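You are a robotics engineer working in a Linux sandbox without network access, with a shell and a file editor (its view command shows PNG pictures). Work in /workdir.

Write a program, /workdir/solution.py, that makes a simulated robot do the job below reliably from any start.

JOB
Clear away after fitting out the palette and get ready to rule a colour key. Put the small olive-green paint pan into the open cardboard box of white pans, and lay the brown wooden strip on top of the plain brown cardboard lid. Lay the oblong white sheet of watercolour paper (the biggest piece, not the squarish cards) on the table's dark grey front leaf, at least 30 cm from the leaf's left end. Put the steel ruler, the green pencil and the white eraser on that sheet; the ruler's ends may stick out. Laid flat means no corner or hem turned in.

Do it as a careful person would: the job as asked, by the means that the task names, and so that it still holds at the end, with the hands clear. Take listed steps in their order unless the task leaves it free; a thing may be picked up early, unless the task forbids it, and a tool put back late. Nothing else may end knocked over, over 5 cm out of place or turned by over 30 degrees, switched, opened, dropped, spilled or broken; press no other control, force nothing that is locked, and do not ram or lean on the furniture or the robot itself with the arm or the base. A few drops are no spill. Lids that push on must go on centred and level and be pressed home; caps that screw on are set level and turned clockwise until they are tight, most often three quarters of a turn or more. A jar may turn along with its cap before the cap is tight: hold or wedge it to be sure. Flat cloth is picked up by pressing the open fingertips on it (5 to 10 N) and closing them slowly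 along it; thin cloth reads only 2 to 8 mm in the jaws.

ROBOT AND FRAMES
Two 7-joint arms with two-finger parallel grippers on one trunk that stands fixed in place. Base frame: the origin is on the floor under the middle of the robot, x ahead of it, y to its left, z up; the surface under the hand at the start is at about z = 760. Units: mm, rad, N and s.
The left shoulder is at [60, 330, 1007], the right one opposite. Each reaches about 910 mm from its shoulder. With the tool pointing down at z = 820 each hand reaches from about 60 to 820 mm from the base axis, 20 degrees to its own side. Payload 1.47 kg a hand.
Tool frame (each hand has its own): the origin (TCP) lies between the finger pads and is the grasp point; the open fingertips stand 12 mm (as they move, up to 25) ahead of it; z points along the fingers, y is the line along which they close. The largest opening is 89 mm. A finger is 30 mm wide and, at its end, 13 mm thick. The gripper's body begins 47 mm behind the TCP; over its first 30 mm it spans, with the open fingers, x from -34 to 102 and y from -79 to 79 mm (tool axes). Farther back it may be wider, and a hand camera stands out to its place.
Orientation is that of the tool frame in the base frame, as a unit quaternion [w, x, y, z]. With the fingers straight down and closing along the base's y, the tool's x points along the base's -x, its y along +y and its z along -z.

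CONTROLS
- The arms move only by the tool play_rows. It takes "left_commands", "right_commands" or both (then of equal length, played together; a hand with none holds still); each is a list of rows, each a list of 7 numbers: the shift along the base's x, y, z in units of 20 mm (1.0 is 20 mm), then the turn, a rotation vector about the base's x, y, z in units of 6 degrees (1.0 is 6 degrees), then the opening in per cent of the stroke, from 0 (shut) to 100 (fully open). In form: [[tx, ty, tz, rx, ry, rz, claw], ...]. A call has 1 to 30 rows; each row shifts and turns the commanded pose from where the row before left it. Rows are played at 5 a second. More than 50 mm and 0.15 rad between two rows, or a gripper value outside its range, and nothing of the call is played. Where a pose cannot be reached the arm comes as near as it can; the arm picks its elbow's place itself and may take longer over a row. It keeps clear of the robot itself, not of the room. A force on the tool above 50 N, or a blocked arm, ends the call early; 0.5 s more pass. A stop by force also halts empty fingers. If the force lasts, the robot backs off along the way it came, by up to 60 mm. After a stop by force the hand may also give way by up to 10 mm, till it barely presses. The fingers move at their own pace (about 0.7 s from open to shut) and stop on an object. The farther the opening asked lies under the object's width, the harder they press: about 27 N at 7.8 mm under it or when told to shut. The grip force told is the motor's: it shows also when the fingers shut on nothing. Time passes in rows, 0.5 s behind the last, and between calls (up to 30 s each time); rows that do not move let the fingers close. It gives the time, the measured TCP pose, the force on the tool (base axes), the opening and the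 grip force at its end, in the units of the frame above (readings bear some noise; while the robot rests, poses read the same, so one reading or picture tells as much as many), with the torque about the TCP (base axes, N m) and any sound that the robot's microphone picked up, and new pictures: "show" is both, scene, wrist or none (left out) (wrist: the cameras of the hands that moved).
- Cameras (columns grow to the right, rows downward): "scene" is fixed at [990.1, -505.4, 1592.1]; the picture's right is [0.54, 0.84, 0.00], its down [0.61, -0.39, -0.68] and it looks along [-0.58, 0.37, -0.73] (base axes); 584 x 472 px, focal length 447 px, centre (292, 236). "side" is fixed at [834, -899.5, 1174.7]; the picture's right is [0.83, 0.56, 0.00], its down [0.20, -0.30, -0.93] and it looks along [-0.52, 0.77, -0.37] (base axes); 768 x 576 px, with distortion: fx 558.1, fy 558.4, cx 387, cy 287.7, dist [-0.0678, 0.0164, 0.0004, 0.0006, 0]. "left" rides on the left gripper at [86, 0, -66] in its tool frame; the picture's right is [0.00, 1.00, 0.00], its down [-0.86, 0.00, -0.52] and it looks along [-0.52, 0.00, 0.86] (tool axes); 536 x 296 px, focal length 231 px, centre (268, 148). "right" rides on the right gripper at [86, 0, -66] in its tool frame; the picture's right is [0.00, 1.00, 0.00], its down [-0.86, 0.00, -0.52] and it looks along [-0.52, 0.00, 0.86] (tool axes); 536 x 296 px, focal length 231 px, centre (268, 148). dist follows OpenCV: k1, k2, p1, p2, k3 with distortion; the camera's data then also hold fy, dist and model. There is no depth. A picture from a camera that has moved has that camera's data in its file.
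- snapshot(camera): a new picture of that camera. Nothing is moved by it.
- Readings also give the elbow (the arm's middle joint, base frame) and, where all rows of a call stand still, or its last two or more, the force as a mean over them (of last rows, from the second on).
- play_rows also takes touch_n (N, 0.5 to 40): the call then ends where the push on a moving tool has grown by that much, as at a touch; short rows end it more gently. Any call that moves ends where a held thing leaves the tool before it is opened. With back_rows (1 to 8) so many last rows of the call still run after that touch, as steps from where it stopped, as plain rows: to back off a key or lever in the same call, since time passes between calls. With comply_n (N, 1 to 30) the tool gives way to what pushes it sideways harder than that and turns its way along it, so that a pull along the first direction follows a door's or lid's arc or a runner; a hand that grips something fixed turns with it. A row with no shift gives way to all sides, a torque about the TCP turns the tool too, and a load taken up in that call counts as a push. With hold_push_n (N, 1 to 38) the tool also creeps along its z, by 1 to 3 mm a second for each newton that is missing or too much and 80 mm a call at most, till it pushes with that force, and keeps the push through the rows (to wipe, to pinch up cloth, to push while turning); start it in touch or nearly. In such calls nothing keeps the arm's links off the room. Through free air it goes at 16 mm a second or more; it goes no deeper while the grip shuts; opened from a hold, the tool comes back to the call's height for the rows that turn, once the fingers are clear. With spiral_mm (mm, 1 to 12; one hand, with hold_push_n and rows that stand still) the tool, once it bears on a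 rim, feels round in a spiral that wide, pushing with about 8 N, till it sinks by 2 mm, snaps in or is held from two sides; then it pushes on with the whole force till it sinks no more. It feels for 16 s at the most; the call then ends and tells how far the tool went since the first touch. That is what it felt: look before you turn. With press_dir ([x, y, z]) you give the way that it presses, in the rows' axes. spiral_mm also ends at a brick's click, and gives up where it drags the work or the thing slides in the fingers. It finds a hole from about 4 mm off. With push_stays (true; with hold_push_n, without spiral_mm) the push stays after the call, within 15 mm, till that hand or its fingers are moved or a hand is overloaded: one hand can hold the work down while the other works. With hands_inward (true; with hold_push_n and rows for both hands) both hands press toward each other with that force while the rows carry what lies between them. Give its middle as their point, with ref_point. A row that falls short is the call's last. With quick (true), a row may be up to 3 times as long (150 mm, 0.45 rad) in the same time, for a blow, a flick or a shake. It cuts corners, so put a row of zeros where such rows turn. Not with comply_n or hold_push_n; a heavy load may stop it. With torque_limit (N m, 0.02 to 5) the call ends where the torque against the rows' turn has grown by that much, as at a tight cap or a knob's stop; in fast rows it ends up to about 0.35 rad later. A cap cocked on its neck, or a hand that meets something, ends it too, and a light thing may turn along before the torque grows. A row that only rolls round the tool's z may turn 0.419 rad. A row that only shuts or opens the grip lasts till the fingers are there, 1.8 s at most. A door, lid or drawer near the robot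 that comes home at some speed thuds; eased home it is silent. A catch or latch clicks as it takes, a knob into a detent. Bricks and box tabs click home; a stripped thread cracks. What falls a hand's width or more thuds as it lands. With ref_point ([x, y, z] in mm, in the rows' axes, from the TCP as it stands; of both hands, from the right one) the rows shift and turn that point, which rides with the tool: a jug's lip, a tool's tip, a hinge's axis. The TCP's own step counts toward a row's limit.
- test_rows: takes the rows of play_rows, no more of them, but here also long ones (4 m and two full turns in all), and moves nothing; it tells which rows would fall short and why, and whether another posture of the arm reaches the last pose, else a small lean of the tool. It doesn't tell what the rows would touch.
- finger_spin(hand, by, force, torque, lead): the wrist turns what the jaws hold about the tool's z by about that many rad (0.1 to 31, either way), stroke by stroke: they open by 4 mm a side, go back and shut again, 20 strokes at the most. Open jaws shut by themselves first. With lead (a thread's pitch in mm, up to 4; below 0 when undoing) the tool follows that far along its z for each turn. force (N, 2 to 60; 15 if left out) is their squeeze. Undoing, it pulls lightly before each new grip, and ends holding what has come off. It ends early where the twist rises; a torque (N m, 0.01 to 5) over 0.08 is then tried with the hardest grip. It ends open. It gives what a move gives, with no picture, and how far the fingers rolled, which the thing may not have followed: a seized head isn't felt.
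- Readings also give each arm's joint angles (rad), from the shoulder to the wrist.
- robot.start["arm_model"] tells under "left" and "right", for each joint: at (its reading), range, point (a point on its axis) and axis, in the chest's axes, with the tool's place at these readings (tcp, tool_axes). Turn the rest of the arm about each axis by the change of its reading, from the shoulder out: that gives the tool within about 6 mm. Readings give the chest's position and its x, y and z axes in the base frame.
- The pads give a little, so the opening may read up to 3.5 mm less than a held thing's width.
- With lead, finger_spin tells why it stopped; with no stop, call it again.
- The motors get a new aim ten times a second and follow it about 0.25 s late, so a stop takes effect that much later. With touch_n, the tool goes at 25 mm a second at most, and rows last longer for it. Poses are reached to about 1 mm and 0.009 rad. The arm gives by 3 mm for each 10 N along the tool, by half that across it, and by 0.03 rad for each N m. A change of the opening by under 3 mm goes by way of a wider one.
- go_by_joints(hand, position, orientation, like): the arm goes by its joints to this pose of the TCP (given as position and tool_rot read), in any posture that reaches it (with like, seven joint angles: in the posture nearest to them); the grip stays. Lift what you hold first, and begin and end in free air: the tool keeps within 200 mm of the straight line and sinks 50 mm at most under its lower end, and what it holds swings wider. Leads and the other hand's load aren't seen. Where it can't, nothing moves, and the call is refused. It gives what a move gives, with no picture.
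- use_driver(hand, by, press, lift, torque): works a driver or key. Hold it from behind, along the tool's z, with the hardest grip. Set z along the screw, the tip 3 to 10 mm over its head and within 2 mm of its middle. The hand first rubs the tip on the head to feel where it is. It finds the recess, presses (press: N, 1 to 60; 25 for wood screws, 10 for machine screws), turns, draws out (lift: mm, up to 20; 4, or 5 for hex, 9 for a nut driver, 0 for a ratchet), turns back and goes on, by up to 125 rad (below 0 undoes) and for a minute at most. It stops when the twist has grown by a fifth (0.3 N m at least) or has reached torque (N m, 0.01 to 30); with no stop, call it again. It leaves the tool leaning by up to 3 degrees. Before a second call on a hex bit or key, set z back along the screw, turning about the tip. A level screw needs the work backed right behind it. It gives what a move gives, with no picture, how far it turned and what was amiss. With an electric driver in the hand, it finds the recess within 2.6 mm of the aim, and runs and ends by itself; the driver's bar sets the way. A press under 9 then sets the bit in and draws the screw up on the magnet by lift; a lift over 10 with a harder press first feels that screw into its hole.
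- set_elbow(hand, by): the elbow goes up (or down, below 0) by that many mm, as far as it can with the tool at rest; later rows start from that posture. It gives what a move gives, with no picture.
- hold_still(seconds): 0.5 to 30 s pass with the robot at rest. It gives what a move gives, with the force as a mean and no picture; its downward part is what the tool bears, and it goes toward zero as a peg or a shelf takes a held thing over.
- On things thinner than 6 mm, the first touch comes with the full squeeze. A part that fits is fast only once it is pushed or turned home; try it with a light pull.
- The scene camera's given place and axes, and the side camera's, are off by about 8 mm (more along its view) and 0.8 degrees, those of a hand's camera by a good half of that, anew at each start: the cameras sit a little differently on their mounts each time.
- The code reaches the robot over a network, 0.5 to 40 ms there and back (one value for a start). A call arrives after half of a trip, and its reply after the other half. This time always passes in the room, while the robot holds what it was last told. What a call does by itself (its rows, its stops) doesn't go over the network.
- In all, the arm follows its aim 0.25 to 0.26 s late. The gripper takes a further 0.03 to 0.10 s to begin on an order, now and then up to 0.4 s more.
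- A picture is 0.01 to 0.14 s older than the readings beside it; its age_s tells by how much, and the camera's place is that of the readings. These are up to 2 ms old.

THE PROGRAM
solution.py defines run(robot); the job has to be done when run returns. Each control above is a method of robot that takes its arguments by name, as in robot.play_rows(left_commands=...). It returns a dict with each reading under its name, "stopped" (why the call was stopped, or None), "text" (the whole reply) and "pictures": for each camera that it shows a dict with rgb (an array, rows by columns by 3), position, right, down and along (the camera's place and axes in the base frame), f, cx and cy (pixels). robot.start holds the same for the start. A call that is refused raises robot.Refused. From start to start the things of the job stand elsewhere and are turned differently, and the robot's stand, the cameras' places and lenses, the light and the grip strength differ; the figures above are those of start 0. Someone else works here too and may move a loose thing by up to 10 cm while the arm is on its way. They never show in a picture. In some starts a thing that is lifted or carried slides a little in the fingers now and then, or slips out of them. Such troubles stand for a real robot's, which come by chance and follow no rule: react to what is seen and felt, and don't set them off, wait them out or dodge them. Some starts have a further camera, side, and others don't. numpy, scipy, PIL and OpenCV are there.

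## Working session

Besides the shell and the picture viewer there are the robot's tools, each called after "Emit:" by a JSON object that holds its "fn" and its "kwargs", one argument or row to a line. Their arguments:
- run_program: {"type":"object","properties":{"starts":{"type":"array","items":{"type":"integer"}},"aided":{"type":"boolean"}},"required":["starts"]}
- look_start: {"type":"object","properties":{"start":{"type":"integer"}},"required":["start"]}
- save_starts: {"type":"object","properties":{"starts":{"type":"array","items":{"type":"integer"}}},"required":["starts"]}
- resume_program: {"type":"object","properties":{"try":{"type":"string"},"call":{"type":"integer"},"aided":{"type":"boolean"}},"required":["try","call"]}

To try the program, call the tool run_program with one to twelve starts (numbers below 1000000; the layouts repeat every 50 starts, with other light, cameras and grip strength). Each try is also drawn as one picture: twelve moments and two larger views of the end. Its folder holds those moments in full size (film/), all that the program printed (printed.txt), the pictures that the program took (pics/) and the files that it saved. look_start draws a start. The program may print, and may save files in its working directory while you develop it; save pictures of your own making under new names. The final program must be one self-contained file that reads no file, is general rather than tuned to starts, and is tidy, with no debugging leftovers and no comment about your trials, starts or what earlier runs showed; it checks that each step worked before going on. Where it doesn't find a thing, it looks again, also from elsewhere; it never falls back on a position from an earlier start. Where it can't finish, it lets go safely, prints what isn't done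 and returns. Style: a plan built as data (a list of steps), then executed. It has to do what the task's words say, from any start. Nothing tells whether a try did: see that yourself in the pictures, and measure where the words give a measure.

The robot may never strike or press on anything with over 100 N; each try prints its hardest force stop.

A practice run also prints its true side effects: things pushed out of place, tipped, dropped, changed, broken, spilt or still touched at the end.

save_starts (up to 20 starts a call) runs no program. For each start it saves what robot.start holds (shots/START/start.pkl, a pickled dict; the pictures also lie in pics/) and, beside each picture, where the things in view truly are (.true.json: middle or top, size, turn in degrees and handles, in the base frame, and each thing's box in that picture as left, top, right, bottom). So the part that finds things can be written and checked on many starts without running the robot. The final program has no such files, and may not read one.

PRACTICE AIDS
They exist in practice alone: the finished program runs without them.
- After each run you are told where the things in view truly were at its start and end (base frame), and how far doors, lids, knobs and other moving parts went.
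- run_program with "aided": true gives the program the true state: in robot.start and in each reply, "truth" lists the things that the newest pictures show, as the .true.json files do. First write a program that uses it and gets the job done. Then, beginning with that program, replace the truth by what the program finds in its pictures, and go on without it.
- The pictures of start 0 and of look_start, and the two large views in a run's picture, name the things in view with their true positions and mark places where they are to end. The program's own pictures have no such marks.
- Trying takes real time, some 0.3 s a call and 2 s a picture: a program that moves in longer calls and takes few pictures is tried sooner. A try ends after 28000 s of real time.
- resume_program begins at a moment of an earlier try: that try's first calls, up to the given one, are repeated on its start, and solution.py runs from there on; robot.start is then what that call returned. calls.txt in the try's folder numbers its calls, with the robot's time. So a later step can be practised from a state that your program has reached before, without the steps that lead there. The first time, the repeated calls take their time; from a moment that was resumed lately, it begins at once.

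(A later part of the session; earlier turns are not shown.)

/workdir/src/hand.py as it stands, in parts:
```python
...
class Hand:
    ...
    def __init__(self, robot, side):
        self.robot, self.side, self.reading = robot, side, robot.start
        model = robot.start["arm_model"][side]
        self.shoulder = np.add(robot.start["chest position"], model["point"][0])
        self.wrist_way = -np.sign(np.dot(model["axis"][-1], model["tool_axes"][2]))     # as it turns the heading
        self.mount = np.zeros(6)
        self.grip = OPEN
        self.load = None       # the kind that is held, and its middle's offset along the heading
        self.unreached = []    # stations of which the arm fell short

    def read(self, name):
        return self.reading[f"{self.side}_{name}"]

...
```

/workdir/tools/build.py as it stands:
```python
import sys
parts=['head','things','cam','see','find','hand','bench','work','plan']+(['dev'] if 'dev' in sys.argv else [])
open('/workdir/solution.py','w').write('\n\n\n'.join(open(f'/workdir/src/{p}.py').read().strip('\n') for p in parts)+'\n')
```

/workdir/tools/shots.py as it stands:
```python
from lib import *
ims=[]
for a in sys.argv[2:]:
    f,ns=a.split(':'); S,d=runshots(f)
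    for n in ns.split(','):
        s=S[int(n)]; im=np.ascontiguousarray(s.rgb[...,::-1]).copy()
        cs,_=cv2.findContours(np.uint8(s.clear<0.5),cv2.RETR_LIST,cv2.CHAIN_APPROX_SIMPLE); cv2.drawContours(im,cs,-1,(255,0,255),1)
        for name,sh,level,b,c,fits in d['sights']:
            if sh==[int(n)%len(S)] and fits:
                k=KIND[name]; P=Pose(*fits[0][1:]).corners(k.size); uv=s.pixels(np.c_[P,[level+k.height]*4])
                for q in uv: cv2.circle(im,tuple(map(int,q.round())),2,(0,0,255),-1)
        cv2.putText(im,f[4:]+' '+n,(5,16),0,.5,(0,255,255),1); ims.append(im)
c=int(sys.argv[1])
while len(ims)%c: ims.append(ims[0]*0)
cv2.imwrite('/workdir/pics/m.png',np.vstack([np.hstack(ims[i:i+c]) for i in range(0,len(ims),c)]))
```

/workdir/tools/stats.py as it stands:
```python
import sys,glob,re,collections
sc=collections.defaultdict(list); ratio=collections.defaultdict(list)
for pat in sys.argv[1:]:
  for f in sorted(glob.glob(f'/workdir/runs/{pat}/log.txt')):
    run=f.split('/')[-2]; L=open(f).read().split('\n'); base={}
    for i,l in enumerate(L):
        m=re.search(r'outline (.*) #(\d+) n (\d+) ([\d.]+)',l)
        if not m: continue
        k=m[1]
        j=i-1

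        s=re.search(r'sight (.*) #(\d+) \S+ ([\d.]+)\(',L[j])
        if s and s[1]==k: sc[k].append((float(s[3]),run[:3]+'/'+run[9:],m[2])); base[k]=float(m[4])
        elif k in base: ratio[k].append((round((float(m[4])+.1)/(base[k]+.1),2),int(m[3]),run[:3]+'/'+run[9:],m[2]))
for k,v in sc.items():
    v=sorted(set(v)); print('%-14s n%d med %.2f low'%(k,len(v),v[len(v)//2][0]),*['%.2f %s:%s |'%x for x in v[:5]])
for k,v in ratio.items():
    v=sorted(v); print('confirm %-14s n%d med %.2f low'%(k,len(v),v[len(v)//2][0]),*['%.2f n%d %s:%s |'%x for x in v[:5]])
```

```bash
cd /workdir; grep -n "sight sheet\|transfer\|hold_push\|touch \|PRINT" runs/030_start174/log.txt | cut -c1-200; echo; sed -n 1,45p runs/030_start150/log.txt | cut -c1-170; grep -h "UNREACHED" runs/030_*/log.txt; grep -h WRISTERR runs/030_*/log.txt | awk '{for(i=1;i<=NF;i++) if($i=="WRISTERR") print $(i+1)}' | sort -n | tail -3
```

```text
6:sight sheet #11 4.5s 0.75(745.7 199.4 92.0° z760) 0.24(750.0 613.7 87.5° z760)
21:  60.3 transfer olive pan right open 33 off -0 [556.7 -385.5 784.7 h-77 l0] [634.5 -280.5 808.7 h-80 l0] (634.5 -280.5 100.4° z784) 0.0s
26:  69.0   touch 0.1
33:  77.4   touch -0.6
46:  88.6 transfer wooden strip right open 29 off -0 [621.3 -73.1 788.3 h54 l17] [742.3 -58.7 808.3 h37 l17] (742.3 -58.7 216.6° z780) 0.2s
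51:  97.2   touch 2.2
58: 105.7   touch -0.4
66: 118.0 sight sheet #25 0.7s 0.79(745.7 199.4 92.1° z760) 0.79(745.8 199.4 92.1° z760)
74: 127.2 transfer ruler left open 44 off -0 [597.9 204.8 786.7 h95 l15] [502.4 508.8 786.7 h90 l15] (502.4 508.8 89.9° z760) 0.4s
79: 139.0   touch 0.1
85: 149.2   touch -0.1
91: 154.9 transfer eraser left open 36 off -0 [416.9 202.6 784.5 h3 l0] [382.2 419.0 784.5 h45 l0] (382.2 419.0 224.9° z760) 0.5s
96: 164.6   touch 0.2
102: 173.0   touch 0.3
108: 183.5 sight sheet #33 0.6s 0.76(745.9 199.8 92.1° z760) 0.76(745.8 199.7 91.9° z760)
114: 190.8   touch 1.1
115: 198.4     play l 33 {'hold_push_n': 5, 'press_dir': [0, 0, -1]} [443.6 199.6 782.1 h0 l11] o70.3/70 ff1 fz7.2 
117: 201.5 sight sheet #35 0.6s 0.86(453.3 203.7 104.0° z760) 0.86(453.1 203.6 104.1° z760)
119: 201.5 sight sheet #35 0.6s 0.86(453.1 203.6 104.0° z760) 0.86(453.1 203.6 104.1° z760)
123: 205.4 transfer ruler left open 44 off 0 [502.4 509.8 786.7 h-90 l15] [453.1 203.6 787.2 h-76 l15] (453.1 203.6 104.0° z760) 0.1s
128: 215.9   touch 0.1
135: 224.6   touch 2.3
139: 229.9 sight sheet #39 0.5s 0.61(453.4 204.2 104.1° z760) 0.61(453.4 204.2 104.0° z760)
145: 234.9 sight sheet #41 0.5s 0.61(453.3 204.2 104.1° z760) 0.61(453.3 204.2 104.1° z760)
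149: 237.6 transfer pencil left open 22 off 0 [386.6 -24.2 785.3 h-42 l0] [416.4 195.0 785.8 h-76 l0] (416.4 195.0 104.1° z760) 0.1s
154: 245.1   touch -0.1
161: 253.3   touch 1.9
167: 261.1 sight sheet #46 0.7s 0.60(453.0 203.9 104.3° z760) 0.60(453.0 204.1 104.3° z760)
175: 268.7 sight sheet #49 0.7s 0.58(453.7 204.1 104.3° z760) 0.58(453.7 204.1 104.3° z760)
179: 272.1 transfer eraser left open 36 off -0 [382.7 418.0 784.5 h45 l0] [490.5 213.5 785.0 h-76 l0] (490.5 213.5 104.3° z760) 0.1s
184: 281.4   touch 0.1
191: 291.9   touch 2.6
199: 301.9 sight sheet #55 0.7s 0.58(453.7 204.0 104.5° z760) 0.58(453.7 204.0 104.5° z760)
212: 320.6 sight sheet #59 0.5s 0.49(453.7 203.9 104.1° z760) 0.49(453.7 203.7 104.1° z760)
214: 320.6 sight sheet #59 0.6s 0.49(453.7 203.8 104.1° z760) 0.49(453.7 203.8 104.1° z760)
220: 326.8 sight sheet #61 0.6s 0.49(453.4 203.7 103.9° z760) 0.49(453.4 203.6 103.9° z760)
228: 333.8 sight sheet #64 0.5s 0.49(453.4 204.1 104.1° z760) 0.49(453.4 204.1 104.1° z760)
232: 339.7 PRINT All done.

WRISTERR 0.52 right [455.3 -228.2 1094.5 h180 l0] [ 1.73 -0.69 -1.03  1.88 -0.58  1.65 -2.37]
leaf (391.6 -31.4 90.0° z760) 2.3s
sight box of pans #11 6.3s 0.41(583.7 -336.5 92.8° z760) 0.41(583.7 -336.7 92.6° z760)
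sight cardboard lid #11 2.2s 0.76(643.2 -117.4 190.8° z760) 0.76(643.1 -117.4 10.8° z760)
sight sheet #11 4.5s 0.81(694.8 200.3 92.0° z760) 0.24(670.8 583.3 174.0° z760)
sight ruler #11 4.5s 0.68(559.7 200.4 90.1° z760) 0.38(560.4 -54.3 90.9° z760)
sight pencil #11 2.4s 0.58(392.5 415.6 256.0° z760) 0.58(392.7 415.6 255.9° z760)
sight wooden strip #11 2.0s 0.82(589.4 -223.1 17.1° z760) 0.82(589.4 -223.0 17.1° z760)
sight eraser #11 3.5s 0.89(355.7 125.0 106.0° z760) 0.89(355.7 125.0 105.9° z760)
sight olive pan #11 2.2s 0.49(395.0 -536.8 -51.6° z760) 0.49(395.0 -536.8 128.3° z760)
  52.6 sight box of pans #12 0.6s 0.53(585.5 -335.3 93.9° z760) 0.53(585.7 -335.4 93.9° z760)
  52.6   outline box of pans #12 n 64 0.75
  55.9 WRISTERR 0.66 right [350.2 -548.9 821.5 h14 l27] [ 0.22 -0.31 -1.02  2.81  0.52  0.29 -1.54]
  55.9 sight olive pan #13 0.2s 0.50(392.9 -536.8 -46.2° z760) 0.50(392.9 -536.8 132.9° z760)
  55.9   outline olive pan #13 n 64 0.62
  58.8 sight box of pans #14 0.5s 0.52(585.2 -335.3 93.4° z760) 0.51(585.1 -335.4 93.4° z760)
  58.8   outline box of pans #14 n 64 0.72
  62.1 high 1832
  62.1 transfer olive pan right open 33 off 0 [392.9 -536.8 784.7 h-46 l0] [570.9 -348.2 808.7 h3 l0] (570.9 -348.2 183.4° z784) 0.0s
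  65.3     play r 10  [392.1 -537.3 830.3 h-46 l-0] o33.5/33 ff0 fz0.7 
  65.3   outline olive pan #17 n 64 0.55
  68.0     play r 11 {'touch_n': 3.0} [393.2 -536.8 790.4 h-46 l-0] o33.5/33 ff0 fz-0.2 
  70.0     play r 10 {'touch_n': 3.0} [394.0 -536.3 784.8 h-46 l0] o33.5/33 ff0 fz0.0 stopped in row 7 (right hand): the force on the tool changed by as much as was asked
  70.0   touch 0.1
  70.7     play r 1  [393.1 -537.0 786.7 h-46 l0] o33.5/33 ff0 fz-1.0 
  72.2     play r 3  [393.1 -537.0 786.7 h-46 l0] o11.0/11 ff0 fz-0.2 
  73.0     play r 1  [393.1 -537.0 786.7 h-46 l0] o11.0/11 ff0 fz-0.2 
  74.3     play r 3  [393.6 -536.2 787.9 h-46 l0] o18.2/18 ff0 fz0.1 
  75.6     play r 4  [393.3 -537.1 834.9 h-46 l0] o18.2/18 ff0 fz-0.2 
  75.6 PRINT olive pan in the box of pans: the fingers missed the olive pan
  78.3 sight box of pans #18 0.6s 0.56(585.2 -335.3 93.5° z760) 0.55(585.1 -335.4 93.4° z760)
  78.3   outline box of pans #18 n 64 0.73
  78.3 sight olive pan #28 2.3s 0.50(442.4 -624.2 -46.2° z760) 0.50(442.4 -624.2 134.1° z760)
 101.8 WRISTERR 1.05 right [397.2 -612.1 821.9 h-14 l27] [-0.45  0.04 -0.18  2.58  1.16  0.19 -1.49]
 101.8 sight olive pan #29 0.2s 0.40(440.0 -624.8 132.9° z760) 0.40(440.0 -624.8 132.9° z760)
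 101.8   outline olive pan #29 n 64 0.57
 104.9 sight box of pans #30 0.7s 0.51(585.2 -336.2 93.6° z760) 0.50(585.1 -336.3 93.7° z760)
 104.9   outline box of pans #30 n 64 0.73
 108.3 high 1842
 108.3 transfer olive pan right open 33 off -0 [440.0 -624.8 784.7 h-47 l0] [571.0 -349.1 808.7 h4 l0] (571.0 -349.1 183.6° z784) 0.0s
 111.6     play r 10  [438.3 -624.2 828.8 h-47 l0] o32.9/33 ff0 fz0.3 
 111.6   outline olive pan #33 n 63 0.54
 114.4     play r 11 {'touch_n': 3.0} [441.5 -625.2 791.7 h-47 l0] o32.9/33 ff0 fz0.1 
 116.5     play r 11 {'touch_n': 3.0} [440.2 -625.2 785.0 h-47 l-0] o32.9/33 ff0 fz0.2 stopped in row 8 (right hand): the force on the tool changed by as much as was aske
 116.5   touch 0.3
1.18
1.23
1.25
```

View /workdir/runs/030_start174/film.png

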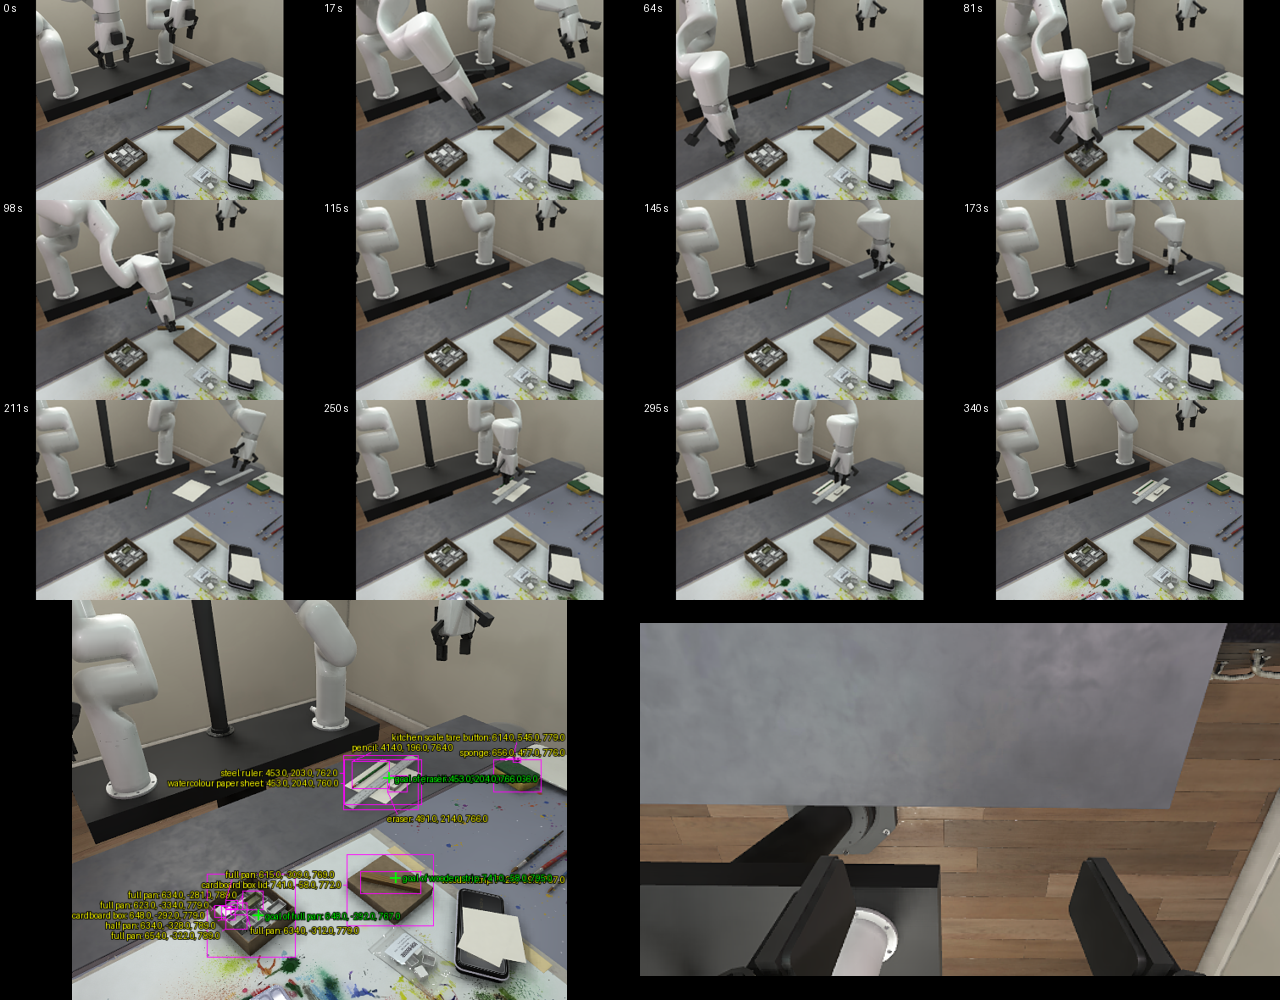

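```bash
cd /workdir; python3 tools/shots.py 2 030_start174:34,35,59,64; python3 tools/stats.py '030_*' | tail -18; grep -h "hold_push" runs/030_*/log.txt runs/025_*/log.txt | cut -c1-160
```

```text
box of pans    n54 med 0.50 low 0.43 030/162:59 | 0.43 030/169:44 | 0.44 030/169:74 | 0.44 030/169:76 | 0.44 030/172:64 |
olive pan      n40 med 0.61 low 0.40 030/150:29 | 0.42 030/162:13 | 0.50 030/150:13 | 0.51 030/165:13 | 0.52 030/165:19 |
cardboard lid  n40 med 0.68 low 0.54 030/172:65 | 0.60 030/172:29 | 0.61 030/228:59 | 0.63 030/150:86 | 0.64 030/151:68 |
wooden strip   n40 med 0.79 low 0.75 030/169:81 | 0.76 030/162:60 | 0.76 030/169:49 | 0.76 030/172:65 | 0.76 030/228:59 |
sheet          n147 med 0.62 low 0.43 030/172:62 | 0.49 030/174:59 | 0.49 030/174:61 | 0.49 030/174:64 | 0.49 030/233:76 |
ruler          n123 med 0.70 low 0.58 030/169:62 | 0.59 030/169:70 | 0.61 030/165:57 | 0.61 030/189:64 | 0.63 030/165:26 |
pencil         n101 med 0.77 low 0.49 030/233:33 | 0.50 030/150:43 | 0.53 030/151:27 | 0.55 030/172:32 | 0.60 030/201:31 |
eraser         n64 med 0.80 low 0.50 030/233:68 | 0.50 030/233:77 | 0.51 030/151:66 | 0.53 030/150:84 | 0.53 030/175:65 |
confirm olive pan      n14 med 0.90 low 0.71 n64 030/233:17 | 0.78 n64 030/151:17 | 0.78 n64 030/174:17 | 0.80 n64 030/172:17 | 0.80 n64 030/201:17 |
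confirm box of pans    n12 med 0.98 low 0.71 n39 030/201:18 | 0.73 n38 030/151:18 | 0.74 n39 030/228:18 | 0.81 n39 030/169:18 | 0.84 n41 030/172:18 |
confirm wooden strip   n14 med 0.99 low 0.97 n63 030/175:22 | 0.98 n59 030/162:22 | 0.98 n60 030/151:22 | 0.98 n64 030/150:38 | 0.98 n64 030/174:22 |
confirm cardboard lid  n13 med 0.99 low 0.16 n39 030/172:23 | 0.92 n32 030/172:28 | 0.97 n37 030/174:23 | 0.99 n29 030/165:23 | 0.99 n30 030/162:23 |
confirm ruler          n28 med 0.99 low 0.87 n26 030/172:40 | 0.88 n24 030/151:30 | 0.89 n26 030/169:35 | 0.90 n26 030/174:37 | 0.90 n26 030/201:33 |
confirm pencil         n23 med 0.99 low 0.88 n59 030/162:31 | 0.93 n63 030/165:36 | 0.94 n58 030/151:32 | 0.94 n64 030/169:37 | 0.96 n58 030/151:53 |
confirm eraser         n20 med 0.96 low 0.86 n64 030/174:51 | 0.91 n64 030/162:33 | 0.92 n64 030/169:68 | 0.93 n64 030/189:33 | 0.93 n64 030/201:54 |
confirm sheet          n48 med 1.01 low 0.93 n46 030/172:37 | 0.95 n26 030/172:41 | 0.95 n28 030/165:43 | 0.95 n28 030/174:38 | 0.95 n28 030/233:50 |
 305.8     play l 33 {'hold_push_n': 5, 'press_dir': [0, 0, -1]} [392.5 200.0 779.7 h-0 l0] o70.1/70 ff2 fz5.7 
 244.9     play l 33 {'hold_push_n': 5, 'press_dir': [0, 0, -1]} [392.6 149.1 779.7 h0 l0] o70.2/70 ff1 fz5.8 
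 225.2     play l 33 {'hold_push_n': 5, 'press_dir': [0, 0, -1]} [491.6 250.6 783.3 h-0 l18] o70.1/70 ff1 fz4.4 
 232.9     play l 33 {'hold_push_n': 5, 'press_dir': [0, 0, -1]} [492.4 149.7 783.3 h0 l23] o70.4/70 ff2 fz6.1 
 248.7     play l 34 {'hold_push_n': 5, 'press_dir': [0, 0, -1]} [441.4 226.5 782.2 h0 l12] o70.0/70 ff1 fz4.7 
 207.6     play l 33 {'hold_push_n': 5, 'press_dir': [0, 0, -1]} [442.3 199.5 782.2 h0 l12] o70.6/70 ff0 fz3.7 
 198.4     play l 33 {'hold_push_n': 5, 'press_dir': [0, 0, -1]} [443.6 199.6 782.1 h0 l11] o70.3/70 ff1 fz7.2 
 203.4     play l 33 {'hold_push_n': 5, 'press_dir': [0, 0, -1]} [390.6 199.7 779.7 h0 l0] o70.0/70 ff1 fz5.5 
 224.9     play l 33 {'hold_push_n': 5, 'press_dir': [0, 0, -1]} [441.1 150.5 782.2 h-0 l12] o70.0/70 ff1 fz4.5 
 222.5     play l 33 {'hold_push_n': 5, 'press_dir': [0, 0, -1]} [391.3 199.4 779.8 h0 l0] o70.0/70 ff0 fz4.2 
 226.6     play l 33 {'hold_push_n': 5, 'press_dir': [0, 0, -1]} [442.5 198.9 782.1 h-0 l12] o70.4/70 ff1 fz4.1 
 255.5     play l 33 {'hold_push_n': 5, 'press_dir': [0, 0, -1]} [443.6 250.2 780.9 h0 l6] o70.4/70 ff1 fz5.0 
 255.9     play l 33 {'hold_push_n': 5, 'press_dir': [0, 0, -1]} [489.3 250.6 783.1 h0 l18] o69.9/70 ff1 fz5.8 
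 239.7     play l 33 {'hold_push_n': 5, 'press_dir': [0, 0, -1]} [440.7 200.1 782.0 h-0 l12] o70.5/70 ff2 fz6.0 
 225.8     play l 33 {'hold_push_n': 5, 'press_dir': [0, 0, -1]} [441.3 198.2 782.1 h-0 l12] o70.4/70 ff1 fz5.5 
 212.0     play l 33 {'hold_push_n': 5, 'press_dir': [0, 0, -1]} [391.3 299.9 779.7 h0 l0] o70.5/70 ff1 fz4.6 
 207.1     play l 33 {'hold_push_n': 5, 'press_dir': [0, 0, -1]} [392.9 148.7 779.8 h0 l0] o69.8/70 ff0 fz4.4 
 223.8     play l 33 {'hold_push_n': 5, 'press_dir': [0, 0, -1]} [393.6 223.2 779.7 h0 l0] o69.9/70 ff0 fz3.9 
 232.0     play l 33 {'hold_push_n': 5, 'press_dir': [0, 0, -1]} [442.7 198.7 782.2 h0 l12] o70.0/70 ff0 fz5.0 
 201.8     play l 33 {'hold_push_n': 5, 'press_dir': [0, 0, -1]} [392.4 249.7 779.7 h-0 l0] o70.4/70 ff1 fz4.6 
 207.8     play l 33 {'hold_push_n': 5, 'press_dir': [0, 0, -1]} [392.8 150.0 779.9 h0 l0] o70.0/70 ff1 fz4.5 
 204.2     play l 33 {'hold_push_n': 5, 'press_dir': [0, 0, -1]} [442.1 149.5 782.1 h0 l12] o70.4/70 ff1 fz6.3 
```

View /workdir/pics/m.png

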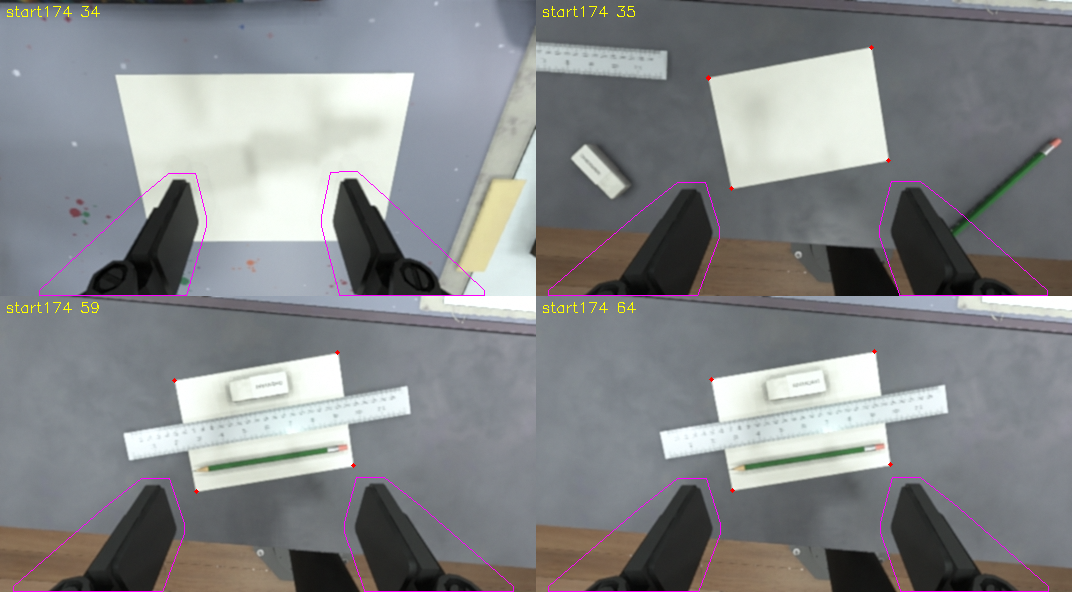

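```bash
cd /workdir; cat runs/0{18,19,20,21,22,23,25,30}_*/printed.txt | sed 's/^[0-9]* //' | cut -c1-120 | sort | uniq -c | sort -rn
```

```text
     76 All done.
     16 ruler on the sheet: the ruler slipped out of the fingers
     12 sheet on the front leaf: the ruler slipped out of the fingers
      7 sheet on the front leaf: the pencil slipped out of the fingers
      5 sheet on the front leaf: the eraser slipped out of the fingers
      5 eraser on the sheet: the eraser slipped out of the fingers
      4 pencil on the sheet: the pencil slipped out of the fingers
      3 wooden strip on the cardboard lid: the wooden strip slipped out of the fingers
      3 wooden strip on the cardboard lid: the fingers missed the wooden strip
      3 eraser on the sheet: the left arm fell short
      2 wooden strip on the cardboard lid: the fingers met something beside the wooden strip
      2 sheet on the front leaf: the pencil is no longer where it was seen
      2 olive pan in the box of pans: the olive pan slipped out of the fingers
      2 olive pan in the box of pans: the olive pan is no longer where it was seen
      2 olive pan in the box of pans: the fingers missed the olive pan
      1 wooden strip on the cardboard lid: the cardboard lid is no longer where it was seen
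      1 ruler on the sheet: the sheet is no longer where it was seen
      1 ruler on the sheet: the ruler is no longer where it was seen
      1 pencil on the sheet: the pencil is no longer where it was seen
      1 olive pan in the box of pans: the right arm was stopped: stopped in row 16 (right hand): the force on the tool passed it
      1 olive pan in the box of pans: the fingers missed the eraser
      1 olive pan in the box of pans: the eraser is no longer where it was seen
      1 eraser on the sheet: the fingers missed the eraser
      1 eraser on the sheet: the eraser met something on its way down
```

```bash
cd /workdir; python3 - <<'E'
p='src/hand.py'; s=open(p).read()
a='''        self.wrist_way = -np.sign(np.dot(model["axis"][-1], model["tool_axes"][2]))     # as it turns the heading
'''
b='''        self.wrist_sign = -np.sign(np.dot(model["axis"][-1], model["tool_axes"][2]))     # heading per last joint
'''
assert a in s
s=s.replace(a,b).replace('self.wrist_way','self.wrist_sign'); open(p,'w').write(s)
p='src/dev.py'; s=open(p).read().replace('wrist_way','wrist_sign'); open(p,'w').write(s)
E
python3 tools/build.py; cp solution.py exp/final_candidate_2.py; python3 tools/build.py dev; grep -n wrist_ solution.py
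```

```text
509:        self.wrist_sign = -np.sign(np.dot(model["axis"][-1], model["tool_axes"][2]))     # heading per last joint
544:        rough = self.bearing(self.read("position")) + self.wrist_sign * self.read("joint angles")[-1]
1274:    s=_here(self); e=abs(s.heading-self.bearing(s.at)-self.wrist_sign*self.read('joint angles')[-1])
```

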